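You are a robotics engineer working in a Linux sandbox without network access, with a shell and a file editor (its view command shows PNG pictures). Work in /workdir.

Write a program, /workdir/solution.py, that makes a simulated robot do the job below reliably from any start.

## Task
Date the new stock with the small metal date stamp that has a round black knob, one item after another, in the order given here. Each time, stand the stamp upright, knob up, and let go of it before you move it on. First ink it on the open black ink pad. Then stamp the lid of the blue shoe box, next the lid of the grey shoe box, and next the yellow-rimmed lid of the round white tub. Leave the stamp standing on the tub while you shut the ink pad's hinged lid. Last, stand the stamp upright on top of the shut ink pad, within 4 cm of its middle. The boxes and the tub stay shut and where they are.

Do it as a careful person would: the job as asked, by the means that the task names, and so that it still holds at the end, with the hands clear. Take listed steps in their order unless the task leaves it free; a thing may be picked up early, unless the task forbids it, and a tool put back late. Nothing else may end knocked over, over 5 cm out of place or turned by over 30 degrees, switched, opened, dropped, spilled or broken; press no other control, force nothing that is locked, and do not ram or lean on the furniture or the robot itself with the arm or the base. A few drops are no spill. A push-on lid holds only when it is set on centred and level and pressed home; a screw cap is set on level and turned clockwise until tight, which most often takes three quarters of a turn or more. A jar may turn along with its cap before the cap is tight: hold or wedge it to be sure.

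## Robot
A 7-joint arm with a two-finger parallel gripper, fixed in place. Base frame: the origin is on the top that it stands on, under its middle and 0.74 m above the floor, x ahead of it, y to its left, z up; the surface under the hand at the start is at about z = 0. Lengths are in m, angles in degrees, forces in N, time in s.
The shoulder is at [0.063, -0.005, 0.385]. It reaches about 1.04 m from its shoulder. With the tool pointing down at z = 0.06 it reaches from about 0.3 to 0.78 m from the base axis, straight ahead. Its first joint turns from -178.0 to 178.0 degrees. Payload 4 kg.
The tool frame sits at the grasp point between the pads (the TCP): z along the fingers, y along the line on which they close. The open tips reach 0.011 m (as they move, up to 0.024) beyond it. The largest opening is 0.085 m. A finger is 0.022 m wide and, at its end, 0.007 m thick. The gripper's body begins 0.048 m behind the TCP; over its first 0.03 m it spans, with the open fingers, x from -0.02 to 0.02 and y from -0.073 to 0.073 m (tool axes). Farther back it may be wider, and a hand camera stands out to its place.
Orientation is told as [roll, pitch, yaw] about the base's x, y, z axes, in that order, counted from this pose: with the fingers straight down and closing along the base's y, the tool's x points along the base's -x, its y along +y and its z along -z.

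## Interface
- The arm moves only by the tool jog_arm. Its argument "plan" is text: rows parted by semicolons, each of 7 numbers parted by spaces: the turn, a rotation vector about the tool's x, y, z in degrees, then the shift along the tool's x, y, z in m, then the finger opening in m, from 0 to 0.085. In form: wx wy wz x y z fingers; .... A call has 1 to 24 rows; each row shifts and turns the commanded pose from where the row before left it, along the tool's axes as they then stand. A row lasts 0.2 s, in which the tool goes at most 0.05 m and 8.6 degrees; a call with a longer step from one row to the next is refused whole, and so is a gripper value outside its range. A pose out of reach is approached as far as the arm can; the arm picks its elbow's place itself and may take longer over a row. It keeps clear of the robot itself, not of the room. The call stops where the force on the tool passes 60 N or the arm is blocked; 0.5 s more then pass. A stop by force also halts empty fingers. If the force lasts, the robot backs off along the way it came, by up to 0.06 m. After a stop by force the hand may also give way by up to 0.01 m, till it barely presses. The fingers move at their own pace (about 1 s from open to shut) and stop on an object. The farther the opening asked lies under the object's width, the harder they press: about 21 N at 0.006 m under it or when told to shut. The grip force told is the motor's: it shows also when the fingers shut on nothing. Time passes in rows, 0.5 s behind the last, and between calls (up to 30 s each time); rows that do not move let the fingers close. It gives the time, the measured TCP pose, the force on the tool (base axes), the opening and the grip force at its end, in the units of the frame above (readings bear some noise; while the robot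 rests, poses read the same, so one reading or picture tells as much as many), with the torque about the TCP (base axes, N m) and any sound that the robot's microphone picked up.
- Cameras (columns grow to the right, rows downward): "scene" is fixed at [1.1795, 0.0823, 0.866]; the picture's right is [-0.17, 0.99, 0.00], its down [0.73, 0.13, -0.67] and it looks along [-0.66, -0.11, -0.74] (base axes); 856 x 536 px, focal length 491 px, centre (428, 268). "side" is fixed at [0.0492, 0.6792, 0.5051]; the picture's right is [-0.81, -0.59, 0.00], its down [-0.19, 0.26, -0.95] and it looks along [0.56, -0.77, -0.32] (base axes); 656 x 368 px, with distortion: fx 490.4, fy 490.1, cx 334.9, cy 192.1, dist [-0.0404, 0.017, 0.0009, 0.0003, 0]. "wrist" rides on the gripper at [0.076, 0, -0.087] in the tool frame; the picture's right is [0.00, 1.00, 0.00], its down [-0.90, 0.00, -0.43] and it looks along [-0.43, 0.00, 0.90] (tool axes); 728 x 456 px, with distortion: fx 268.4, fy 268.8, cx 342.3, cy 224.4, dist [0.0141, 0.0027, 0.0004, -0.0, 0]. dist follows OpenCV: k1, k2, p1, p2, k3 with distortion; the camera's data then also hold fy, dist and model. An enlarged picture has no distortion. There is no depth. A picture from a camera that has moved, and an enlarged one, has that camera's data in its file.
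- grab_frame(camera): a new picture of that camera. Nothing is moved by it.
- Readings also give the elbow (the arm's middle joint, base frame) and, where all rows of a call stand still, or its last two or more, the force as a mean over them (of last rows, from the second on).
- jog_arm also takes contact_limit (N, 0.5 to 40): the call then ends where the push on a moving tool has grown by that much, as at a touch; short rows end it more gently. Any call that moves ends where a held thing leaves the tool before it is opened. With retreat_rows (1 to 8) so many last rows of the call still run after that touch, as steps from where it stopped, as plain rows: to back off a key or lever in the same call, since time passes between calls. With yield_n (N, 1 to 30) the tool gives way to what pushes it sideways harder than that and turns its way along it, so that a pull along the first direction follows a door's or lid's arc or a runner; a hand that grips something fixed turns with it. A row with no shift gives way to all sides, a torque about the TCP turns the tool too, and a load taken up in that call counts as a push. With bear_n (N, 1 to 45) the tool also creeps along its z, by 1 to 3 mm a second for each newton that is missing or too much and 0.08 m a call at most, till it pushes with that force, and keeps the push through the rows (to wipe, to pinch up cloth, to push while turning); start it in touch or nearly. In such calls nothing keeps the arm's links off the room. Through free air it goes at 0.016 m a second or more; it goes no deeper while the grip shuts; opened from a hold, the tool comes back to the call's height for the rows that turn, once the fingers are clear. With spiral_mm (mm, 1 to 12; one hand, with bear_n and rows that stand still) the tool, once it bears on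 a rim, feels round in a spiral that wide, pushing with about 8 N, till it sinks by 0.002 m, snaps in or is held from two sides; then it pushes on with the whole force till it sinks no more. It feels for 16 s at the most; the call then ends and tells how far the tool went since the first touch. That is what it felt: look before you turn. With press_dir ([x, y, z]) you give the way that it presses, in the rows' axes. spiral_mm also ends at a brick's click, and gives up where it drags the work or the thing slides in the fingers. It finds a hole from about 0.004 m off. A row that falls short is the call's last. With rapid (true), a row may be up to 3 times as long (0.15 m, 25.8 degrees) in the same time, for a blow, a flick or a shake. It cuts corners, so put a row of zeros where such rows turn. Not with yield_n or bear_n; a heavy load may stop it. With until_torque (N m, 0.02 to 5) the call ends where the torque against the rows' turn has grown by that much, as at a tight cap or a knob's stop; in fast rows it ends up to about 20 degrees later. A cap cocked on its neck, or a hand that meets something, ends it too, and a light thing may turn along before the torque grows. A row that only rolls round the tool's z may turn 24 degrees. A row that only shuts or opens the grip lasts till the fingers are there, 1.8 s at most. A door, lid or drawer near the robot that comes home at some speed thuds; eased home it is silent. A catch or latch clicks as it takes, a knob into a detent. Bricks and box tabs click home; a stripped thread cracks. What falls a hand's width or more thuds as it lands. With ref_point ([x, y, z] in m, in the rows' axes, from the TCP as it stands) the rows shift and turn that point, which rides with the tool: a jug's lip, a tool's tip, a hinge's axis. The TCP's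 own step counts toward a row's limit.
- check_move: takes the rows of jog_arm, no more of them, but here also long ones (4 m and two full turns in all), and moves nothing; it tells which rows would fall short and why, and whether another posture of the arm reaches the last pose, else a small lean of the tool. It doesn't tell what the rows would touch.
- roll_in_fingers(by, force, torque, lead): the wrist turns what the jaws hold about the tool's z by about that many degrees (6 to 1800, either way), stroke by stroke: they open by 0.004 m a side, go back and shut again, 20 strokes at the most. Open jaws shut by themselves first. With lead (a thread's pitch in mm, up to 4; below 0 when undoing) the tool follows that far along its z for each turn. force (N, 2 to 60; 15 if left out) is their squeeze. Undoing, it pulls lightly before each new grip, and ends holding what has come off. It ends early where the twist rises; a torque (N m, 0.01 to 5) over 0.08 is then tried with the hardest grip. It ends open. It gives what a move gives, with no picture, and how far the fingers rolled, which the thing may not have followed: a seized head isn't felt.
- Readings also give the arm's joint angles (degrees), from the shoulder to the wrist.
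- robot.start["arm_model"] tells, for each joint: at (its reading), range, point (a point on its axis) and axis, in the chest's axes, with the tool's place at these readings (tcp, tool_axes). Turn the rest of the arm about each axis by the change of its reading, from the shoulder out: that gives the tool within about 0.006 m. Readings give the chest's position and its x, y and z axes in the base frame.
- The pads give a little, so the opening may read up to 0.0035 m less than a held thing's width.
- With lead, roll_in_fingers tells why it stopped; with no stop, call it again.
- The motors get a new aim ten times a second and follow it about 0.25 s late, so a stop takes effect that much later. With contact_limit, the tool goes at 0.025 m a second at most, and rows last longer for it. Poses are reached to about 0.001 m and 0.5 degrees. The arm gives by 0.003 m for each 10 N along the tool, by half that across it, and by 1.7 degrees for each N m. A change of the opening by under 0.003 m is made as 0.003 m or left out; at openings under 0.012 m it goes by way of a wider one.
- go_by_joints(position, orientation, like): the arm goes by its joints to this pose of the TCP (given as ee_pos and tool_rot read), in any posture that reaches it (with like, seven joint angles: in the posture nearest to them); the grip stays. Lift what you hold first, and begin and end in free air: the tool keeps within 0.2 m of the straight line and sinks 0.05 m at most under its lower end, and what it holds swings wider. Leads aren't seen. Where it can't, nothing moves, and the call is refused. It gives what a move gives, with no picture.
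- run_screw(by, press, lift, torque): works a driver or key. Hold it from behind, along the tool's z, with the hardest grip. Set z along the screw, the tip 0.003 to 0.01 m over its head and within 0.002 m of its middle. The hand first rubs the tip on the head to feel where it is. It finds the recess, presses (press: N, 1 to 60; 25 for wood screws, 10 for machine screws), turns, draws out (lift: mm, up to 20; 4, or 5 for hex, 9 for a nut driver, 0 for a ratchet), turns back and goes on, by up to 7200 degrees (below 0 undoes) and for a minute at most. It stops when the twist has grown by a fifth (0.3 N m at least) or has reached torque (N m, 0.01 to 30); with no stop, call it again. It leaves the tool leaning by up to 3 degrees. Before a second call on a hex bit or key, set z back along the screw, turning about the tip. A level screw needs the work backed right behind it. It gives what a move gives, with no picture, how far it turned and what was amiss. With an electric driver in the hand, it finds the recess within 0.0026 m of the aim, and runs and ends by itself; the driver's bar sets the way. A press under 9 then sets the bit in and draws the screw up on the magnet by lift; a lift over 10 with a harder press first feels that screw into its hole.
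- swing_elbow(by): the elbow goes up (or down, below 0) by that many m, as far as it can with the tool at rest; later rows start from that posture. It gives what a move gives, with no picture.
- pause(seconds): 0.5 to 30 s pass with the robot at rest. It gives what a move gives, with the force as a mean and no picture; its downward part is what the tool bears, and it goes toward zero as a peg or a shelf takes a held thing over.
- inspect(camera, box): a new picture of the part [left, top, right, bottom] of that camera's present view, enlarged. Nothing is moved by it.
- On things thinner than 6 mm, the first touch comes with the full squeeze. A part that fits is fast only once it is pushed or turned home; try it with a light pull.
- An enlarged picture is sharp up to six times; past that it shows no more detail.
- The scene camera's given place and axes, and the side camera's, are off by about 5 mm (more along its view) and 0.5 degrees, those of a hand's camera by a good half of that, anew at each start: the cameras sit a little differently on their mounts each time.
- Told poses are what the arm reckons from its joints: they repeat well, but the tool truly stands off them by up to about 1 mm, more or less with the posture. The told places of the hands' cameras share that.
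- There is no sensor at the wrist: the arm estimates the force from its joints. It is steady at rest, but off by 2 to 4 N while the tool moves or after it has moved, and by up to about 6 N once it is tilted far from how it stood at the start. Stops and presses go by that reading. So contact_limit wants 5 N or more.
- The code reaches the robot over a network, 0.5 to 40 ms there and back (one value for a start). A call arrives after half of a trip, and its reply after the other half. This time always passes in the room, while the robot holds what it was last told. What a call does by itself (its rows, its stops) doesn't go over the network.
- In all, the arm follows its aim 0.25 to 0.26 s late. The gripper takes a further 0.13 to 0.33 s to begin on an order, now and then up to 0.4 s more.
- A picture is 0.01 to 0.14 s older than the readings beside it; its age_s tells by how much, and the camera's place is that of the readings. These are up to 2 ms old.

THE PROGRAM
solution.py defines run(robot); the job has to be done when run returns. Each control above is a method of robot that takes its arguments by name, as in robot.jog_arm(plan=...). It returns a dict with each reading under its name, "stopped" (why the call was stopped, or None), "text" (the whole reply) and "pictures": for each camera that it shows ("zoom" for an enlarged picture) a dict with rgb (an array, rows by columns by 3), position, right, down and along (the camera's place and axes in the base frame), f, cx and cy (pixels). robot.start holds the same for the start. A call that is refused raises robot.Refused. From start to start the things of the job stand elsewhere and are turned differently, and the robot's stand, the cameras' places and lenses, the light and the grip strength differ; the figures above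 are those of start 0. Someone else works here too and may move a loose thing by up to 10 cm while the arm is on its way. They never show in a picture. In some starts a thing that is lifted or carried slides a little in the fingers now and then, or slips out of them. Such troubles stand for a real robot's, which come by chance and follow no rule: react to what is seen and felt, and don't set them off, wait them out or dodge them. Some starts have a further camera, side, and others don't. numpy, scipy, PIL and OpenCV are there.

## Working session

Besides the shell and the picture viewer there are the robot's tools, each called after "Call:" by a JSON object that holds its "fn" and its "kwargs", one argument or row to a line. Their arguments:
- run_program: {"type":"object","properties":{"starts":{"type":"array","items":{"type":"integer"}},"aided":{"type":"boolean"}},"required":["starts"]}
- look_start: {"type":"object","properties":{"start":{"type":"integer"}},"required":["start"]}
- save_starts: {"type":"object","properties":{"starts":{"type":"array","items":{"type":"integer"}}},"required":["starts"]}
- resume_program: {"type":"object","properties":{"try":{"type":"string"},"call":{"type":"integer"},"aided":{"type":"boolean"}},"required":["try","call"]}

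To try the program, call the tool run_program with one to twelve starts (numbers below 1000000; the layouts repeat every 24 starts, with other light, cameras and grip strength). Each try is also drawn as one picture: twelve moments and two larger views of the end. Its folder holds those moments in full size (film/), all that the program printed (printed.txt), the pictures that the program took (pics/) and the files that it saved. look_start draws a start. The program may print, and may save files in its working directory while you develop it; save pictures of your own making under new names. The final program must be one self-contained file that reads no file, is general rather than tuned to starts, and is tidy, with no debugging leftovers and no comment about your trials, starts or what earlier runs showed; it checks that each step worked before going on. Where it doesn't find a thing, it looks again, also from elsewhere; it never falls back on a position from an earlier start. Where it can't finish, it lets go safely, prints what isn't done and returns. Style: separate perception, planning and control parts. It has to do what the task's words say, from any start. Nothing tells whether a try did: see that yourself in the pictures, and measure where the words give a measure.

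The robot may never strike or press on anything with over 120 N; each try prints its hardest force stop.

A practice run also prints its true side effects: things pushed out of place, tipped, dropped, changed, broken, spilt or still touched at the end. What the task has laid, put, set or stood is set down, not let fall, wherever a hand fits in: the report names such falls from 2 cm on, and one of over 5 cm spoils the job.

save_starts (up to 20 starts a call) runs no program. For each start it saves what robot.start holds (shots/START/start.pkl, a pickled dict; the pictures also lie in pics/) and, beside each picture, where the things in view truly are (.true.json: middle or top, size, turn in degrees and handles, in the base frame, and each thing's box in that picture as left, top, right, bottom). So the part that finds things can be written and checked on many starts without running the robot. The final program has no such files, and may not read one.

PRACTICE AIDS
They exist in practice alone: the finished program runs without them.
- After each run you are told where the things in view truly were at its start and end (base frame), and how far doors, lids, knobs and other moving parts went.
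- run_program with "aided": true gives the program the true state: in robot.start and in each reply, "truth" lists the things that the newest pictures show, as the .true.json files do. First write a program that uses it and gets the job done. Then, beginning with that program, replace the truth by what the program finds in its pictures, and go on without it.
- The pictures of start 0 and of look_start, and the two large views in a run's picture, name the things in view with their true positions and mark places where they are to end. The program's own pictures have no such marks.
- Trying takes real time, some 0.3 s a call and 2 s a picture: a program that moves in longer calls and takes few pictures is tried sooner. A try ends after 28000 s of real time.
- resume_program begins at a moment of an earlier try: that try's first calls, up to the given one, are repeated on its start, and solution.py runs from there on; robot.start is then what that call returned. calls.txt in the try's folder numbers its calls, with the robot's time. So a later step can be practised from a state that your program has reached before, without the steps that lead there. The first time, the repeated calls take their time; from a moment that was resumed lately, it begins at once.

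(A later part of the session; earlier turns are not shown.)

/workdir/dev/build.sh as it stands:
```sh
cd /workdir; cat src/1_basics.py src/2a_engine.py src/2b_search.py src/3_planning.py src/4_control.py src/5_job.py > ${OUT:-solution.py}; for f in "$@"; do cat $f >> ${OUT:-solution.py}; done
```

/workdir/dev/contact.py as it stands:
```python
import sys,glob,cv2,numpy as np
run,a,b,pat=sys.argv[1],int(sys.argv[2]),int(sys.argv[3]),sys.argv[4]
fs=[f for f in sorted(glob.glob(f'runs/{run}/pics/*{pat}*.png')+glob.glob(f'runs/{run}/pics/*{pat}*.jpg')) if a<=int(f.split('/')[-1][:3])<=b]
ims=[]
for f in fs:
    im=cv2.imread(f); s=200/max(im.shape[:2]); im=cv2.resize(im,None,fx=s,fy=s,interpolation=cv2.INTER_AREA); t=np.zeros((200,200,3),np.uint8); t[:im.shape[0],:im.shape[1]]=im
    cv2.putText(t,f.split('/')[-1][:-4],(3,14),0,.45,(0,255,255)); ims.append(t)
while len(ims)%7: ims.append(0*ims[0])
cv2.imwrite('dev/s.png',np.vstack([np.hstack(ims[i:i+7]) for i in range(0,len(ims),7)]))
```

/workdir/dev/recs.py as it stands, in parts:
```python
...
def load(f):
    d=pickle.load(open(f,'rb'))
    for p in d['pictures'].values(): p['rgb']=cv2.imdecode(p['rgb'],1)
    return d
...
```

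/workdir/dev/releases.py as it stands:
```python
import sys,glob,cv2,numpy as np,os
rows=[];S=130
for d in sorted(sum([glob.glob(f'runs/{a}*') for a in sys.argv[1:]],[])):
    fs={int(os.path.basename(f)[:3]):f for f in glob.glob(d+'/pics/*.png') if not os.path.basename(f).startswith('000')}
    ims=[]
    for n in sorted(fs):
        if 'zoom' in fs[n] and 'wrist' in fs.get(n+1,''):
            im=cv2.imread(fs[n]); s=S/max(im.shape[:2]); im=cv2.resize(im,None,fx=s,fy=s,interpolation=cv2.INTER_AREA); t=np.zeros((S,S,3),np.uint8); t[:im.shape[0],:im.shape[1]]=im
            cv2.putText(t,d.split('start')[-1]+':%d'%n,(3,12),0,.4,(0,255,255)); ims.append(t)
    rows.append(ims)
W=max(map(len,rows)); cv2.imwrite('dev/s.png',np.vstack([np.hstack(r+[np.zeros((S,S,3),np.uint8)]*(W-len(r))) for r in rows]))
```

View /workdir/dev/s.png

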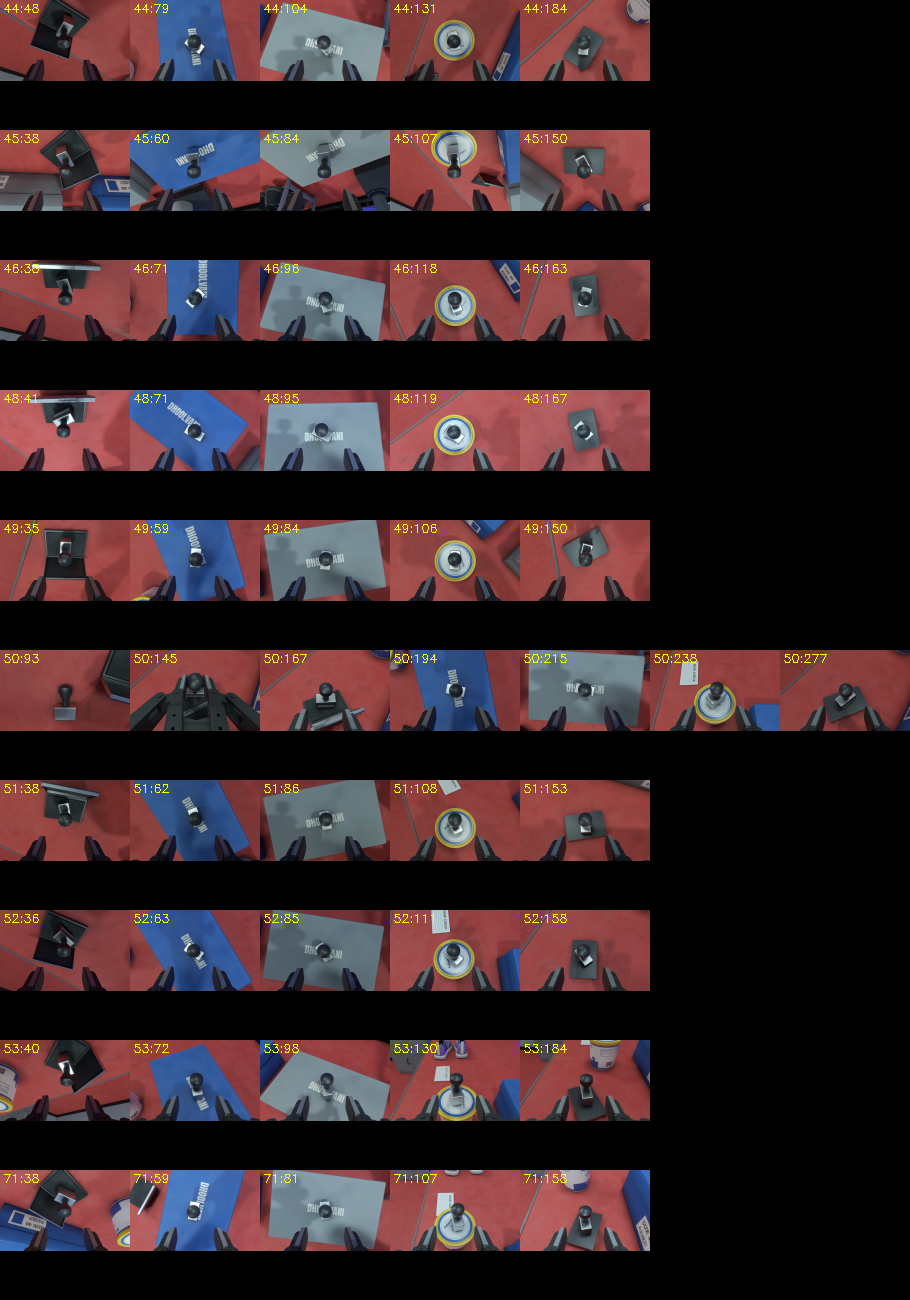

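Call:
{"fn": "run_program", "kwargs": {
  "starts": [54,55,56,57,58,59,60,61,62,63,64,65]
}}

```text
start 54: the program ran to its end; ended at 207 s after 131 calls; force stops 0; side effects: ink pad was pushed out of place; picture: runs/028_start54/film.png
truly, at the start (base frame, m): date stamp middle [0.326, 0.24, 0.041], turned -114.0 degrees; ink pad middle [0.52, 0.215, 0.007], turned 164.0 degrees; box lid middle [0.82, -0.047, 0.102], turned -180.0 degrees; box lid middle [0.4, -0.047, 0.102], turned -180.0 degrees; lid middle [0.673, 0.187, 0.106], turned 69.0 degrees; ink pad lid middle [0.505, 0.163, 0.04], turned to 110.1 degrees (shut 0.0, open 180.0)
truly, at the end (base frame, m): date stamp middle [0.468, 0.233, 0.056], turned 165.0 degrees; ink pad middle [0.467, 0.233, 0.007], turned 172.0 degrees; box lid middle [0.82, -0.047, 0.102], turned -180.0 degrees; box lid middle [0.4, -0.047, 0.102], turned -180.0 degrees; lid middle [0.673, 0.187, 0.106], turned 69.0 degrees; ink pad lid middle [0.467, 0.233, 0.014], turned to -0.0 degrees (shut 0.0, open 180.0); soda crystals tub middle [0.673, 0.187, 0.054], turned 69.0 degrees; shoe box middle [0.4, -0.047, 0.058], turned -180.0 degrees
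truly, parts that move: ink pad lid turns from 0 (shut) to 180 (open) degrees: 110.1 at the start, -0 to 110.2 on the way, -0 at the end

start 55: the program ran to its end; ended at 186 s after 127 calls; force stops 0; side effects: none; picture: runs/028_start55/film.png
truly, at the start (base frame, m): date stamp middle [0.564, 0.419, 0.041], turned -131.0 degrees; ink pad middle [0.552, 0.07, 0.007], turned -3.0 degrees; box lid middle [0.294, -0.17, 0.102], turned 90.0 degrees; box lid middle [0.294, 0.25, 0.102], turned 90.0 degrees; lid middle [0.481, -0.089, 0.106], turned -23.0 degrees; ink pad lid middle [0.555, 0.124, 0.04], turned to 110.1 degrees (shut 0.0, open 180.0); shoe box middle [0.294, 0.25, 0.058], turned 90.0 degrees; soda crystals tub middle [0.481, -0.089, 0.054], turned -23.0 degrees; shoe box middle [0.294, -0.17, 0.058], turned 90.0 degrees
truly, at the end (base frame, m): date stamp middle [0.553, 0.07, 0.056], turned 153.0 degrees; ink pad middle [0.552, 0.07, 0.007], turned -3.0 degrees; box lid middle [0.294, -0.17, 0.102], turned 90.0 degrees; box lid middle [0.294, 0.25, 0.102], turned 90.0 degrees; lid middle [0.481, -0.089, 0.106], turned -23.0 degrees; ink pad lid middle [0.552, 0.07, 0.014], turned to -0.0 degrees (shut 0.0, open 180.0); soda crystals tub middle [0.481, -0.089, 0.054], turned -23.0 degrees; shoe box middle [0.294, 0.25, 0.058], turned 90.0 degrees; shoe box middle [0.294, -0.17, 0.058], turned 90.0 degrees
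truly, parts that move: ink pad lid turns from 0 (shut) to 180 (open) degrees: 110.1 at the start, -0 to 110.1 on the way, -0 at the end

start 56: the program ran to its end; ended at 216 s after 143 calls; force stops 0; side effects: none; picture: runs/028_start56/film.png
truly, at the start (base frame, m): date stamp middle [0.353, 0.17, 0.041], turned 125.0 degrees; ink pad middle [0.613, 0.08, 0.007], turned -47.0 degrees; box lid middle [0.87, -0.116, 0.102], turned -180.0 degrees; box lid middle [0.45, -0.116, 0.102], turned -180.0 degrees; lid middle [0.964, 0.131, 0.106], turned 42.0 degrees; ink pad lid middle [0.653, 0.118, 0.04], turned to 110.1 degrees (shut 0.0, open 180.0); shoe box middle [0.45, -0.116, 0.058], turned -180.0 degrees
truly, at the end (base frame, m): date stamp middle [0.606, 0.084, 0.056], turned -163.0 degrees; ink pad middle [0.613, 0.08, 0.007], turned -47.0 degrees; box lid middle [0.87, -0.116, 0.102], turned 180.0 degrees; box lid middle [0.45, -0.116, 0.102], turned -180.0 degrees; lid middle [0.964, 0.131, 0.106], turned 42.0 degrees; ink pad lid middle [0.613, 0.08, 0.014], turned to -0.0 degrees (shut 0.0, open 180.0); shoe box middle [0.45, -0.116, 0.058], turned -180.0 degrees; shoe box middle [0.87, -0.116, 0.058], turned 180.0 degrees
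truly, parts that move: ink pad lid turns from 0 (shut) to 180 (open) degrees: 110.1 at the start, -0 to 110.2 on the way, -0 at the end

start 57: the program ran to its end; ended at 202 s after 132 calls; force stops 0; side effects: none; picture: runs/028_start57/film.png
truly, at the start (base frame, m): date stamp middle [0.356, 0.154, 0.041], turned 137.0 degrees; ink pad middle [0.645, 0.058, 0.007], turned -102.0 degrees; box lid middle [0.82, -0.128, 0.102], turned -180.0 degrees; box lid middle [0.4, -0.128, 0.102], turned -180.0 degrees; lid middle [0.862, 0.121, 0.106], turned 81.0 degrees; ink pad lid middle [0.698, 0.046, 0.04], turned to 110.1 degrees (shut 0.0, open 180.0); shoe box middle [0.4, -0.128, 0.058], turned -180.0 degrees
truly, at the end (base frame, m): date stamp middle [0.644, 0.058, 0.056], turned 166.0 degrees; ink pad middle [0.645, 0.058, 0.007], turned -102.0 degrees; box lid middle [0.82, -0.128, 0.102], turned 180.0 degrees; box lid middle [0.4, -0.128, 0.102], turned -180.0 degrees; lid middle [0.862, 0.121, 0.106], turned 81.0 degrees; ink pad lid middle [0.645, 0.058, 0.014], turned to -0.0 degrees (shut 0.0, open 180.0); soda crystals tub middle [0.862, 0.121, 0.054], turned 81.0 degrees; shoe box middle [0.4, -0.128, 0.058], turned -180.0 degrees; shoe box middle [0.82, -0.128, 0.058], turned 180.0 degrees
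truly, parts that move: ink pad lid turns from 0 (shut) to 180 (open) degrees: 110.1 at the start, -0 to 110.1 on the way, -0 at the end

start 58: the program ran to its end; ended at 209 s after 134 calls; force stops 0; side effects: none; picture: runs/028_start58/film.png
truly, at the start (base frame, m): date stamp middle [0.578, 0.309, 0.041], turned 115.0 degrees; ink pad middle [0.528, -0.146, 0.007], turned 21.0 degrees; box lid middle [0.283, -0.27, 0.102], turned 90.0 degrees; box lid middle [0.283, 0.15, 0.102], turned 90.0 degrees; lid middle [0.47, -0.42, 0.106], turned -25.0 degrees; ink pad lid middle [0.509, -0.095, 0.04], turned to 110.1 degrees (shut 0.0, open 180.0); shoe box middle [0.283, 0.15, 0.058], turned 90.0 degrees
truly, at the end (base frame, m): date stamp middle [0.528, -0.145, 0.056], turned 28.0 degrees; ink pad middle [0.528, -0.146, 0.007], turned 21.0 degrees; box lid middle [0.283, -0.27, 0.102], turned 90.0 degrees; box lid middle [0.283, 0.15, 0.102], turned 90.0 degrees; lid middle [0.47, -0.42, 0.106], turned -25.0 degrees; ink pad lid middle [0.528, -0.146, 0.014], turned to -0.0 degrees (shut 0.0, open 180.0); soda crystals tub middle [0.47, -0.42, 0.054], turned -25.0 degrees; shoe box middle [0.283, -0.27, 0.058], turned 90.0 degrees
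truly, parts that move: ink pad lid turns from 0 (shut) to 180 (open) degrees: 110.1 at the start, -0 to 110.1 on the way, -0 at the end

start 59: the program ran to its end; ended at 202 s after 131 calls; force stops 0; side effects: none; picture: runs/028_start59/film.png
truly, at the start (base frame, m): date stamp middle [0.328, 0.272, 0.041], turned -64.0 degrees; ink pad middle [0.511, 0.193, 0.007], turned -120.0 degrees; box lid middle [0.87, -0.198, 0.102], turned -180.0 degrees; box lid middle [0.45, -0.198, 0.102], turned -180.0 degrees; lid middle [0.786, 0.116, 0.106], turned -135.0 degrees; ink pad lid middle [0.558, 0.166, 0.04], turned to 110.1 degrees (shut 0.0, open 180.0)
truly, at the end (base frame, m): date stamp middle [0.509, 0.189, 0.056], turned 174.0 degrees; ink pad middle [0.511, 0.193, 0.007], turned -120.0 degrees; box lid middle [0.87, -0.198, 0.102], turned -180.0 degrees; box lid middle [0.45, -0.198, 0.102], turned -180.0 degrees; lid middle [0.786, 0.116, 0.106], turned -135.0 degrees; ink pad lid middle [0.511, 0.193, 0.014], turned to -0.0 degrees (shut 0.0, open 180.0); soda crystals tub middle [0.786, 0.116, 0.054], turned -135.0 degrees
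truly, parts that move: ink pad lid turns from 0 (shut) to 180 (open) degrees: 110.1 at the start, -0 to 110.1 on the way, -0 at the end

start 60: the program ran to its end; ended at 247 s after 151 calls; force stops 0; side effects: none; picture: runs/028_start60/film.png
truly, at the start (base frame, m): date stamp middle [0.351, -0.098, 0.041], turned 19.0 degrees; ink pad middle [0.455, -0.035, 0.007], turned -88.0 degrees; box lid middle [0.861, -0.27, 0.102], turned 180.0 degrees; box lid middle [0.441, -0.27, 0.102], turned 180.0 degrees; lid middle [0.918, -0.018, 0.106], turned 59.0 degrees; ink pad lid middle [0.509, -0.033, 0.04], turned to 110.1 degrees (shut 0.0, open 180.0)
truly, at the end (base frame, m): date stamp middle [0.452, -0.035, 0.056], turned -96.0 degrees; ink pad middle [0.455, -0.035, 0.007], turned -88.0 degrees; box lid middle [0.861, -0.27, 0.102], turned 180.0 degrees; box lid middle [0.441, -0.27, 0.102], turned 180.0 degrees; lid middle [0.918, -0.018, 0.106], turned 59.0 degrees; ink pad lid middle [0.455, -0.035, 0.014], turned to -0.0 degrees (shut 0.0, open 180.0); shoe box middle [0.441, -0.27, 0.058], turned 180.0 degrees; trail shoe middle [0.181, -0.438, 0.278], turned -89.0 degrees
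truly, parts that move: ink pad lid turns from 0 (shut) to 180 (open) degrees: 110.1 at the start, -0 to 110.1 on the way, -0 at the end

start 61: the program ran to its end; ended at 204 s after 138 calls; force stops 0; side effects: none; picture: runs/028_start61/film.png
truly, at the start (base frame, m): date stamp middle [0.308, 0.095, 0.041], turned -53.0 degrees; ink pad middle [0.558, 0.002, 0.007], turned -83.0 degrees; box lid middle [0.87, -0.302, 0.102], turned 180.0 degrees; box lid middle [0.45, -0.302, 0.102], turned 180.0 degrees; lid middle [0.858, 0.031, 0.106], turned -104.0 degrees; ink pad lid middle [0.612, 0.009, 0.04], turned to 110.1 degrees (shut 0.0, open 180.0); trail shoe middle [0.081, -0.288, 0.278], turned -89.0 degrees; green-striped trainer middle [0.082, -0.281, 0.447], turned -90.0 degrees; shoe box middle [0.45, -0.302, 0.058], turned 180.0 degrees; mesh trainer middle [0.071, -0.288, 0.101], turned -89.0 degrees; trail shoe middle [-0.031, -0.29, 0.277], turned -91.0 degrees; green-striped trainer middle [-0.031, -0.281, 0.446], turned -91.0 degrees; knit trainer middle [0.072, -0.295, 0.623], turned -88.0 degrees; mesh trainer middle [-0.042, -0.291, 0.102], turned -89.0 degrees
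truly, at the end (base frame, m): date stamp middle [0.558, 0.002, 0.056], turned -33.0 degrees; ink pad middle [0.558, 0.002, 0.007], turned -83.0 degrees; box lid middle [0.87, -0.302, 0.102], turned 180.0 degrees; box lid middle [0.45, -0.302, 0.102], turned 180.0 degrees; lid middle [0.858, 0.031, 0.106], turned -104.0 degrees; ink pad lid middle [0.558, 0.002, 0.014], turned to -0.0 degrees (shut 0.0, open 180.0); soda crystals tub middle [0.858, 0.031, 0.054], turned -104.0 degrees; shoe box middle [0.45, -0.302, 0.058], turned 180.0 degrees
truly, parts that move: ink pad lid turns from 0 (shut) to 180 (open) degrees: 110.1 at the start, -0 to 110.1 on the way, -0 at the end

start 62: the program ran to its end; ended at 206 s after 136 calls; force stops 0; side effects: none; picture: runs/028_start62/film.png
truly, at the start (base frame, m): date stamp middle [0.427, 0.024, 0.041], turned -45.0 degrees; ink pad middle [0.679, 0.143, 0.007], turned 13.0 degrees; box lid middle [0.82, -0.139, 0.102], turned 180.0 degrees; box lid middle [0.4, -0.139, 0.102], turned 180.0 degrees; lid middle [0.86, 0.06, 0.106], turned 30.0 degrees; ink pad lid middle [0.667, 0.196, 0.04], turned to 110.1 degrees (shut 0.0, open 180.0)
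truly, at the end (base frame, m): date stamp middle [0.678, 0.142, 0.056], turned -101.0 degrees; ink pad middle [0.679, 0.143, 0.007], turned 13.0 degrees; box lid middle [0.82, -0.139, 0.102], turned 180.0 degrees; box lid middle [0.4, -0.139, 0.102], turned 180.0 degrees; lid middle [0.86, 0.06, 0.106], turned 30.0 degrees; ink pad lid middle [0.679, 0.143, 0.014], turned to -0.0 degrees (shut 0.0, open 180.0); soda crystals tub middle [0.86, 0.06, 0.054], turned 30.0 degrees; shoe box middle [0.82, -0.139, 0.058], turned 180.0 degrees; shoe box middle [0.4, -0.139, 0.058], turned 180.0 degrees
truly, parts that move: ink pad lid turns from 0 (shut) to 180 (open) degrees: 110.1 at the start, -0 to 110.1 on the way, -0 at the end

start 63: the program ran to its end; ended at 234 s after 144 calls; force stops 0; side effects: none; picture: runs/028_start63/film.png
truly, at the start (base frame, m): date stamp middle [0.344, 0.103, 0.041], turned -66.0 degrees; ink pad middle [0.667, 0.107, 0.007], turned 86.0 degrees; box lid middle [0.82, -0.136, 0.102], turned 180.0 degrees; box lid middle [0.4, -0.136, 0.102], turned 180.0 degrees; lid middle [0.824, 0.064, 0.106], turned -115.0 degrees; ink pad lid middle [0.613, 0.111, 0.04], turned to 110.1 degrees (shut 0.0, open 180.0); shoe box middle [0.4, -0.136, 0.058], turned 180.0 degrees
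truly, at the end (base frame, m): date stamp middle [0.665, 0.109, 0.056], turned -148.0 degrees; ink pad middle [0.667, 0.107, 0.007], turned 86.0 degrees; box lid middle [0.82, -0.136, 0.102], turned 180.0 degrees; box lid middle [0.4, -0.136, 0.102], turned 180.0 degrees; lid middle [0.824, 0.064, 0.106], turned -115.0 degrees; ink pad lid middle [0.667, 0.107, 0.014], turned to -0.0 degrees (shut 0.0, open 180.0); soda crystals tub middle [0.824, 0.064, 0.054], turned -115.0 degrees; shoe box middle [0.82, -0.136, 0.058], turned 180.0 degrees; shoe box middle [0.4, -0.136, 0.058], turned 180.0 degrees
truly, parts that move: ink pad lid turns from 0 (shut) to 180 (open) degrees: 110.1 at the start, -0 to 110.1 on the way, -0 at the end

start 64: the program ran to its end; ended at 372 s after 224 calls; force stops 0; side effects: none; picture: runs/028_start64/film.png
truly, at the start (base frame, m): date stamp middle [0.3, -0.05, 0.041], turned -26.0 degrees; ink pad middle [0.747, 0.012, 0.007], turned -3.0 degrees; box lid middle [0.888, -0.22, 0.102], turned 180.0 degrees; box lid middle [0.468, -0.22, 0.102], turned 180.0 degrees; lid middle [1.023, 0.101, 0.106], turned 171.0 degrees; ink pad lid middle [0.75, 0.066, 0.04], turned to 110.1 degrees (shut 0.0, open 180.0)
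truly, at the end (base frame, m): date stamp middle [0.746, 0.008, 0.056], turned -52.0 degrees; ink pad middle [0.747, 0.012, 0.007], turned -3.0 degrees; box lid middle [0.888, -0.22, 0.102], turned 180.0 degrees; box lid middle [0.468, -0.22, 0.102], turned 180.0 degrees; lid middle [1.023, 0.101, 0.106], turned 171.0 degrees; ink pad lid middle [0.747, 0.012, 0.014], turned to -0.0 degrees (shut 0.0, open 180.0); shoe box middle [0.468, -0.22, 0.058], turned 180.0 degrees; shoe box middle [0.888, -0.22, 0.058], turned 180.0 degrees; soda crystals tub middle [1.023, 0.101, 0.054], turned 171.0 degrees
truly, parts that move: ink pad lid turns from 0 (shut) to 180 (open) degrees: 110.1 at the start, -0 to 110.1 on the way, -0 at the end

start 65: the program ran to its end; ended at 221 s after 137 calls; force stops 0; side effects: none; picture: runs/028_start65/film.png
truly, at the start (base frame, m): date stamp middle [0.384, -0.036, 0.041], turned -93.0 degrees; ink pad middle [0.419, 0.175, 0.007], turned 173.0 degrees; box lid middle [0.82, -0.197, 0.102], turned 180.0 degrees; box lid middle [0.4, -0.197, 0.102], turned 180.0 degrees; lid middle [0.873, 0.212, 0.106], turned -123.0 degrees; ink pad lid middle [0.412, 0.121, 0.04], turned to 110.1 degrees (shut 0.0, open 180.0); shoe box middle [0.4, -0.197, 0.058], turned 180.0 degrees
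truly, at the end (base frame, m): date stamp middle [0.421, 0.175, 0.056], turned -112.0 degrees; ink pad middle [0.419, 0.175, 0.007], turned 173.0 degrees; box lid middle [0.82, -0.197, 0.102], turned 180.0 degrees; box lid middle [0.4, -0.197, 0.102], turned 180.0 degrees; lid middle [0.873, 0.212, 0.106], turned -123.0 degrees; ink pad lid middle [0.419, 0.175, 0.014], turned to -0.0 degrees (shut 0.0, open 180.0); shoe box middle [0.4, -0.197, 0.058], turned 180.0 degrees
truly, parts that move: ink pad lid turns from 0 (shut) to 180 (open) degrees: 110.1 at the start, -0 to 110.1 on the way, -0 at the end
```

```bash
cd /workdir; python3 dev/releases.py 028; for d in runs/028*; do echo $d $(grep -c pause $d/calls.txt) $(cat $d/printed.txt); done; grep -B2 -A2 pause runs/027_start53/calls.txt
```

```text
runs/028_start54 0
runs/028_start55 0
runs/028_start56 0
runs/028_start57 0
runs/028_start58 0
runs/028_start59 0
runs/028_start60 0
runs/028_start61 0
runs/028_start62 0
runs/028_start63 0
runs/028_start64 2
runs/028_start65 0
101 168.7 s go_by_joints
102 169.7 s jog_arm
103 171.0 s pause
104 174.0 s jog_arm
105 175.2 s jog_arm
--
137 229.4 s jog_arm
138 231.9 s jog_arm
139 233.2 s pause
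140 235.0 s jog_arm
141 236.3 s pause
142 238.7 s jog_arm
143 240.8 s go_by_joints
```

View /workdir/dev/s.png

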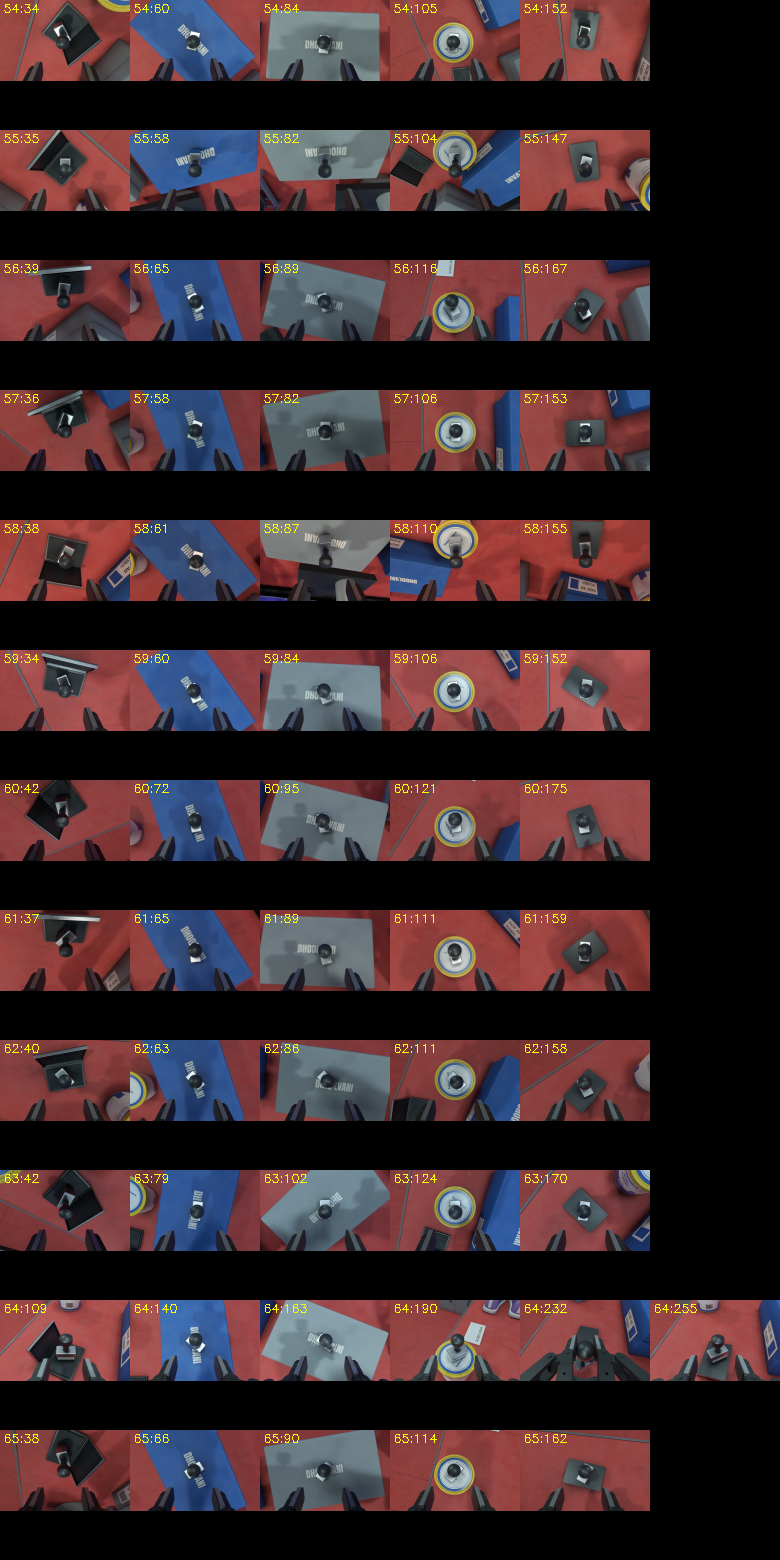

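```bash
cd /workdir; sed -n 1,200p runs/028_start54/calls.txt | awk '{printf "%s:%s:%s ", $1,$2,substr($4,1,3)}'; echo; ls runs/028_start54/pics | grep png | tr '\n' ' '; ls runs/028_start54/film; python3 dev/contact.py 028_start54 0 200 ''
```

```text
1:9.7:go_ 2:12.5:go_ 3:15.3:go_ 4:15.3:gra 5:15.4:gra 6:15.4:gra 7:15.5:gra 8:18.0:go_ 9:18.0:ins 10:18.5:ins 11:19.0:gra 12:20.5:jog 13:23.7:go_ 14:23.7:ins 15:25.9:jog 16:28.2:jog 17:29.5:jog 18:30.6:jog 19:32.6:go_ 20:32.6:ins 21:34.2:go_ 22:35.4:jog 23:37.6:jog 24:38.5:jog 25:40.2:jog 26:41.6:jog 27:43.3:jog 28:43.3:ins 29:44.3:gra 30:44.5:gra 31:49.2:go_ 32:52.0:go_ 33:52.0:ins 34:54.3:jog 35:56.9:jog 36:58.4:jog 37:60.5:jog 38:63.5:go_ 39:66.4:go_ 40:69.2:go_ 41:70.1:jog 42:70.1:gra 43:71.3:jog 44:73.0:go_ 45:74.0:jog 46:76.5:jog 47:77.9:jog 48:79.6:jog 49:79.6:ins 50:80.4:gra 51:80.5:gra 52:83.5:go_ 53:83.5:ins 54:85.5:jog 55:87.8:jog 56:89.3:jog 57:91.3:jog 58:93.9:go_ 59:95.8:go_ 60:97.7:go_ 61:98.6:jog 62:98.7:gra 63:99.8:jog 64:101.5:go_ 65:102.4:jog 66:104.8:jog 67:105.9:jog 68:107.6:jog 69:107.6:ins 70:108.5:gra 71:108.6:gra 72:111.0:go_ 73:111.0:ins 74:113.3:jog 75:115.6:jog 76:117.5:jog 77:118.7:jog 78:121.7:go_ 79:122.6:jog 80:122.6:ins 81:123.6:jog 82:125.8:go_ 83:126.7:jog 84:129.2:jog 85:130.5:jog 86:133.0:jog 87:133.0:ins 88:133.9:gra 89:134.0:gra 90:136.9:go_ 91:139.3:go_ 92:139.3:ins 93:139.9:ins 94:143.7:go_ 95:146.4:go_ 96:146.4:ins 97:148.7:jog 98:153.0:jog 99:157.3:jog 100:161.4:jog 101:164.3:jog 102:165.8:jog 103:167.5:jog 104:167.5:gra 105:171.3:go_ 106:173.7:go_ 107:173.7:ins 108:174.5:ins 109:175.0:gra 110:177.6:jog 111:179.2:go_ 112:181.0:go_ 113:182.7:go_ 114:182.7:ins 115:184.9:jog 116:187.5:jog 117:189.0:jog 118:190.2:jog 119:192.1:go_ 120:194.0:go_ 121:195.7:jog 122:195.7:ins 123:196.9:jog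 124:198.1:go_ 125:199.0:jog 126:201.5:jog 127:202.8:jog 128:204.6:jog 129:204.6:ins 130:205.4:gra 131:206.8:jog 
000_scene.png 000_side.png 000_wrist.png 006_wrist.png 007_scene.png 008_side.png 009_wrist.png 011_zoom.png 012_zoom.png 013_scene.png 016_zoom.png 024_zoom.png 034_zoom.png 035_wrist.png 036_scene.png 040_zoom.png 052_wrist.png 060_zoom.png 061_wrist.png 062_scene.png 064_zoom.png 075_wrist.png 084_zoom.png 085_wrist.png 086_scene.png 088_zoom.png 097_zoom.png 105_zoom.png 106_wrist.png 107_scene.png 110_zoom.png 111_zoom.png 115_zoom.png 125_scene.png 128_zoom.png 129_zoom.png 130_scene.png 135_zoom.png 145_zoom.png 152_zoom.png 153_wrist.png 00_0s.png
01_15s.png
02_33s.png
03_44s.png
04_64s.png
05_81s.png
06_100s.png
07_116s.png
08_134s.png
09_161s.png
10_185s.png
11_207s.png
```

View /workdir/dev/s.png

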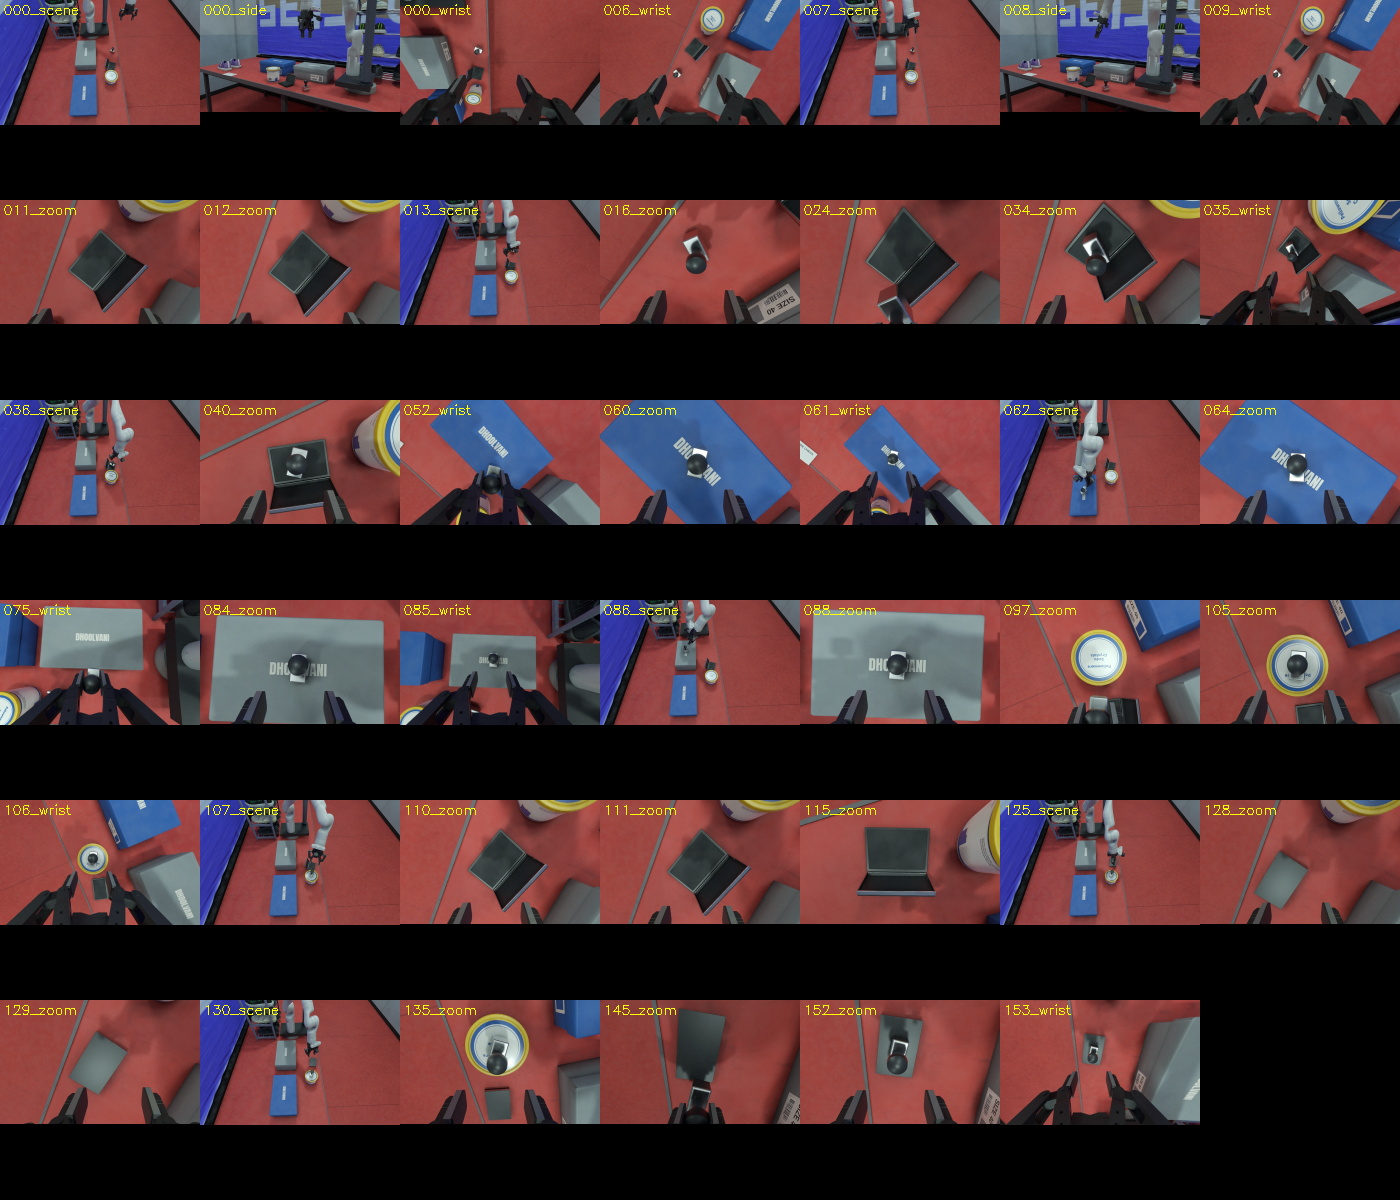

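```bash
cd /workdir; python3 - <<'E'
import cv2,numpy as np,json
d='runs/028_start54/'
ims=[cv2.imread(d+f) for f in ('pics/107_scene.png','film/09_161s.png','pics/125_scene.png')]
print([i.shape for i in ims])
cv2.imwrite('dev/s.png',np.hstack([cv2.resize(i[150:400,390:570],None,fx=2.4,fy=2.4,interpolation=cv2.INTER_CUBIC) for i in ims]))
for f in('115_zoom','128_zoom'): print(json.load(open(d+'pics/'+f+'.json')))
E
bash dev/build.sh dev/tap.py
```

```text
[(536, 856, 3), (400, 640, 3), (536, 856, 3)]
{'position': [0.509, 0.1772, 0.253], 'right': [0.9651, -0.262, 0.0048], 'down': [-0.2537, -0.9296, 0.2677], 'along': [-0.0657, -0.2596, -0.9635], 'f': 478.3, 'cx': 363.5, 'cy': 395.3, 'age_s': 0.104}
{'position': [0.5418, 0.225, 0.2812], 'right': [0.4256, -0.9049, -0.0022], 'down': [-0.8711, -0.4104, 0.2699], 'along': [-0.2451, -0.113, -0.9629], 'f': 465.7, 'cx': 363.6, 'cy': 312.3, 'age_s': 0.112}
```

View /workdir/dev/s.png

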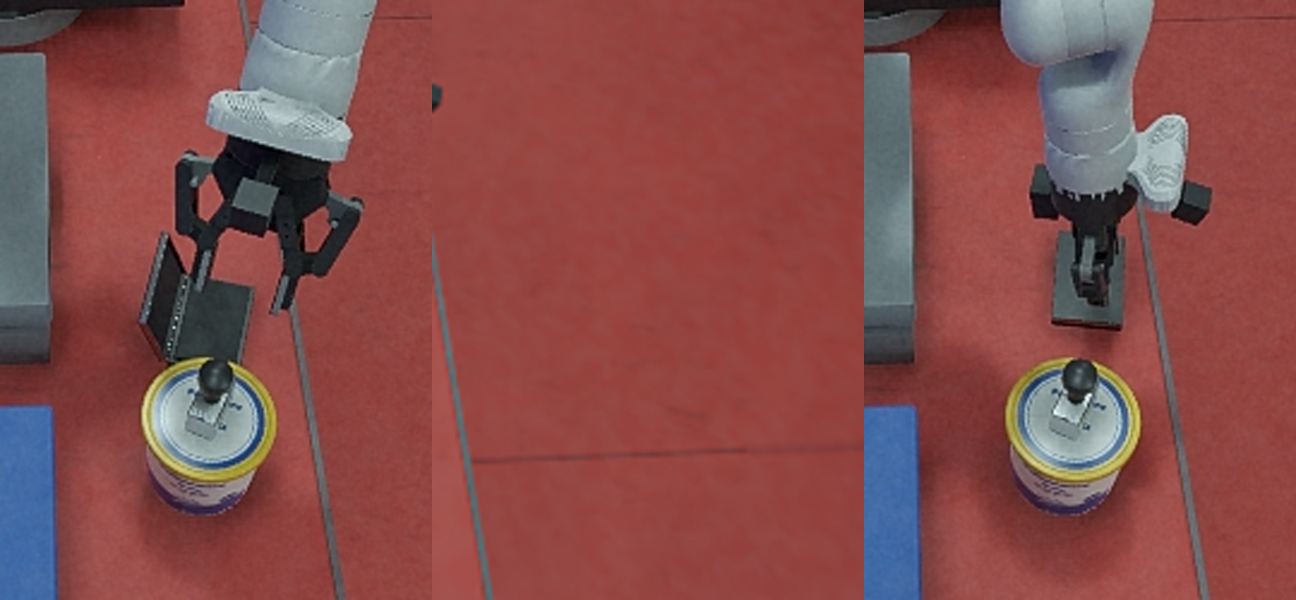

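Call:
{"fn": "run_program", "kwargs": {
  "starts": [54],
  "aided": true
}}

```text
start 54: the program ran to its end; ended at 284 s after 181 calls; force stops 0; side effects: none; picture: runs/029_start54/film.png
truly, at the start (base frame, m): date stamp middle [0.326, 0.24, 0.041], turned -114.0 degrees; ink pad middle [0.52, 0.215, 0.007], turned 164.0 degrees; box lid middle [0.82, -0.047, 0.102], turned -180.0 degrees; box lid middle [0.4, -0.047, 0.102], turned -180.0 degrees; lid middle [0.673, 0.187, 0.106], turned 69.0 degrees; ink pad lid middle [0.505, 0.163, 0.04], turned to 110.1 degrees (shut 0.0, open 180.0)
truly, at the end (base frame, m): date stamp middle [0.523, 0.216, 0.056], turned 174.0 degrees; ink pad middle [0.52, 0.215, 0.007], turned 164.0 degrees; box lid middle [0.82, -0.047, 0.102], turned -180.0 degrees; box lid middle [0.4, -0.047, 0.102], turned 180.0 degrees; lid middle [0.673, 0.187, 0.106], turned 69.0 degrees; ink pad lid middle [0.52, 0.215, 0.014], turned to -0.0 degrees (shut 0.0, open 180.0); soda crystals tub middle [0.673, 0.187, 0.054], turned 69.0 degrees; shoe box middle [0.4, -0.047, 0.058], turned 180.0 degrees
truly, parts that move: ink pad lid turns from 0 (shut) to 180 (open) degrees: 110.1 at the start, -0 to 110.2 on the way, -0 at the end
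NOTE 19 31.9 ['stopped: the held thing left the tool; the commanded pose is now the measured one']
SETBACK 19 31.9 travel_for the stamp has left the fingers
calls 181 pics 49 clock 283.5 cpu 43 {'take_stamp': 7, 'put_stamp': 7, 'push': 0, 'find': 1, 'shut_pad': 2, 'go_home': 1}
```

```bash
cd /workdir; cat > dev/probe.py <<'E'
def run(robot):
    s=robot.start
    print({k:s.get(k) for k in('clock','ee_pos','tool_rot','contact_force','opening','stopped')})
    for cam in('scene','side','wrist'):
        r=robot.grab_frame(camera=cam)
        for t in r.get('truth',[]):
            if 'ink' in t['name']: print(cam,t['name'],t['centre'],t.get('yaw'),t.get('now'))
    robot.inspect(camera='side',box=[300,200,450,320])
E
cp dev/probe.py solution.py; grep -n "shut_pad" runs/029_start54/log.txt | head; awk '/>> shut_pad/{f=1} f' runs/029_start54/log.txt | head -36 | cut -c1-230
```

```text
338:>> shut_pad()
370:<< shut_pad -> False  2.6s
371:>> shut_pad()
389:<< shut_pad -> True  1.6s
>> shut_pad()
   142 grab_frame {'camera': 'scene'}
<< review(scene) -> .. 
      BlueBox([0.821, -0.048, 0.0] yaw -0 ERR [1, -1] tyaw -180.0)
      GreyBox([0.401, -0.048, 0.0] yaw -180 ERR [1, -1] tyaw 180.0)
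      Tub([0.674, 0.186, 0.0] yaw 0 ERR [1, -1] tyaw 69.0)
      Pad([0.521, 0.211, 0.0] yaw 163 lid 105 ERR [1, -4] tyaw 164.0 tlid 110.2)
      Stamp([0.673, 0.186, 0.111] yaw -15 tilt 0 dir -114 ERR [1, -1, 0] tyaw 166.0 ttilt 0) 0.2s
>> inspect_pad()
   143 go_ 219.0 [0.5583, 0.2032, 0.2175] [2.7, 14.6, -177.7] 0.0517 [27, 35, 0, 98, 15, 36, -36] [1, 0, 2]  
   144 go_ 221.5 [0.4878, 0.197, 0.1828] [0.1, 10.1, -155.6] 0.0517 [24, 33, 0, 110, 0, 27, -1] [0, 0, 1]  
<< travel_for(array(4, 6)) -> [0.488, 0.196, 0.183, 24.618, 10.0, 0.0]  0.0s
   145 inspect {'camera': 'wrist', 'box': [211, 43, 474, 307]}
<< measure(Pad([0.521, 0.211, 0.0] yaw 163 lid 105)) -> [0.749, Pad([0.52, 0.213, 0.0] yaw 164 lid 108 ERR [0, -2] tyaw 164.0 tlid 110.2)]  0.6s
<< sight(Pad) -> True  0.6s
   146 inspect {'camera': 'wrist', 'box': [215, 48, 466, 300]}
<< measure_lid() -> None Pad([0.521, 0.215, 0.0] yaw 164 lid 111 ERR [1, 0] tyaw 164.0 tlid 110.2) 0.4s
<< inspect_pad -> None  1.1s
   147 go_ 225.9 [0.4908, 0.1562, 0.1671] [0.2, 8.2, -130.2] 0.0517 [16, 35, -1, 110, -8, 28, 39] [0, 1, 1]  
   148 go_ 228.6 [0.4932, 0.1194, 0.1542] [-0.3, 10.0, -104.9] 0.0517 [7, 37, -3, 110, -15, 30, 79] [0, 1, -1]  
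<< travel_for(..) -> ..  0.6s
   149 inspect {'camera': 'wrist', 'box': [187, 0, 504, 258]}
<< measure(Pad([0.521, 0.215, 0.0] yaw 164 lid 111)) -> [0.748, Pad([0.52, 0.215, 0.0] yaw 164 lid 110 ERR [0, 0] tyaw 164.0 tlid 110.2)]  0.5s
<< sight(Pad) -> True  0.5s
<< still_there(Pad) -> True  0.5s
   150 jog 230.7 [0.4934, 0.1195, 0.1546] [-0.2, 10.0, -104.9] 0.0 [7, 37, -3, 110, -15, 30, 79] [0, 1, -1]  
   151 jog 235.0 [0.4964, 0.1278, 0.0746] [0.1, 10.1, -104.9] 0.0 [7, 48, -5, 110, -18, 19, 82] [1, -1, 1]  
   152 jog 239.3 [0.5118, 0.1867, 0.0865] [0.2, 10.1, -104.9] 0.0 [16, 48, -2, 105, -18, 23, 74] [0, 0, 0]  
   153 jog 243.4 [0.5224, 0.2275, 0.0469] [-0.4, 10.0, -105.0] 0.0 [20, 54, -2, 99, -18, 22, 71] [0, 0, 1]  
   154 jog 246.0 [0.5228, 0.2276, 0.0406] [-0.3, 10.0, -105.1] 0.0 [20, 55, -2, 99, -18, 22, 71] [-2, 0, 3] stopped in row 10: the force on the tool changed by as much as was asked; the commanded pose now lies on the row's line, a
   155 jog 247.5 [0.522, 0.228, 0.1206] [0.0, 9.7, -105.0] 0.0 [22, 45, 1, 99, -16, 31, 67] [1, -1, -1]  
   156 jog 249.0 [0.5224, 0.228, 0.1204] [-0.1, 9.7, -105.0] 0.0524 [22, 45, 1, 99, -16, 31, 67] [0, 0, 1]  
<< shut_pad -> False  2.6s
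>> shut_pad()
   157 grab_frame {'camera': 'scene'}
<< review(scene) -> .. 
```

Call:
{"fn": "resume_program", "kwargs": {
  "try": "028_start54",
  "call": 98,
  "aided": true
}}

```text
start 54: the program ran to its end; ended at 153 s after 4 calls; force stops 0; side effects: none; picture: runs/030_start54/film.png
truly, at the start (base frame, m): date stamp middle [0.326, 0.24, 0.041], turned -114.0 degrees; ink pad middle [0.52, 0.215, 0.007], turned 164.0 degrees; box lid middle [0.82, -0.047, 0.102], turned -180.0 degrees; box lid middle [0.4, -0.047, 0.102], turned -180.0 degrees; lid middle [0.673, 0.187, 0.106], turned 69.0 degrees; ink pad lid middle [0.505, 0.163, 0.04], turned to 110.1 degrees (shut 0.0, open 180.0)
truly, at the end (base frame, m): date stamp middle [0.672, 0.186, 0.151], turned 152.0 degrees; ink pad middle [0.52, 0.215, 0.007], turned 164.0 degrees; box lid middle [0.82, -0.047, 0.102], turned -180.0 degrees; box lid middle [0.4, -0.047, 0.102], turned -180.0 degrees; lid middle [0.673, 0.187, 0.106], turned 69.0 degrees; ink pad lid middle [0.505, 0.163, 0.04], turned to 110.2 degrees (shut 0.0, open 180.0); soda crystals tub middle [0.673, 0.187, 0.054], turned 69.0 degrees; shoe box middle [0.4, -0.047, 0.058], turned -180.0 degrees; shoe box middle [0.82, -0.047, 0.058], turned -180.0 degrees
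truly, parts that move: ink pad lid turns from 0 (shut) to 180 (open) degrees: 110.1 at the start, 110.1 to 110.2 on the way, 110.2 at the end
{'clock': 153.0, 'ee_pos': [0.4942, 0.1285, 0.0744], 'tool_rot': [-0.5, 10.3, -104.7], 'contact_force': [0.2, -0.9, -0.4], 'opening': 0.0, 'stopped': None}
scene ink pad [0.52, 0.215, 0.007] 164.0 None
scene ink pad lid [0.505, 0.163, 0.04] None 110.2
side ink pad [0.52, 0.215, 0.007] 164.0 None
side ink pad lid [0.505, 0.163, 0.04] None 110.2
wrist ink pad [0.52, 0.215, 0.007] 164.0 None
wrist ink pad lid [0.505, 0.163, 0.04] None 110.2
```

Call:
{"fn": "resume_program", "kwargs": {
  "try": "028_start54",
  "call": 100,
  "aided": true
}}

```text
start 54: the program ran to its end; ended at 162 s after 4 calls; force stops 0; side effects: ink pad was pushed out of place; picture: runs/031_start54/film.png
truly, at the start (base frame, m): date stamp middle [0.326, 0.24, 0.041], turned -114.0 degrees; ink pad middle [0.52, 0.215, 0.007], turned 164.0 degrees; box lid middle [0.82, -0.047, 0.102], turned -180.0 degrees; box lid middle [0.4, -0.047, 0.102], turned -180.0 degrees; lid middle [0.673, 0.187, 0.106], turned 69.0 degrees; ink pad lid middle [0.505, 0.163, 0.04], turned to 110.1 degrees (shut 0.0, open 180.0)
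truly, at the end (base frame, m): date stamp middle [0.672, 0.186, 0.151], turned 152.0 degrees; ink pad middle [0.467, 0.233, 0.007], turned 172.0 degrees; box lid middle [0.82, -0.047, 0.102], turned -180.0 degrees; box lid middle [0.4, -0.047, 0.102], turned -180.0 degrees; lid middle [0.673, 0.187, 0.106], turned 69.0 degrees; ink pad lid middle [0.467, 0.232, 0.019], turned to 9.4 degrees (shut 0.0, open 180.0); soda crystals tub middle [0.673, 0.187, 0.054], turned 69.0 degrees; shoe box middle [0.4, -0.047, 0.058], turned -180.0 degrees; shoe box middle [0.82, -0.047, 0.058], turned -180.0 degrees
truly, parts that move: ink pad lid turns from 0 (shut) to 180 (open) degrees: 110.1 at the start, 9.4 to 110.2 on the way, 9.4 at the end
{'clock': 161.4, 'ee_pos': [0.5228, 0.2284, 0.0465], 'tool_rot': [0.1, 9.9, -105.1], 'contact_force': [1.0, -0.5, 1.8], 'opening': 0.0, 'stopped': None}
scene ink pad [0.467, 0.233, 0.007] 172.0 None
scene ink pad lid [0.467, 0.232, 0.019] None 9.4
side ink pad [0.467, 0.233, 0.007] 172.0 None
side ink pad lid [0.467, 0.232, 0.019] None 9.4
wrist ink pad [0.467, 0.233, 0.007] 172.0 None
wrist ink pad lid [0.467, 0.232, 0.019] None 9.4
```

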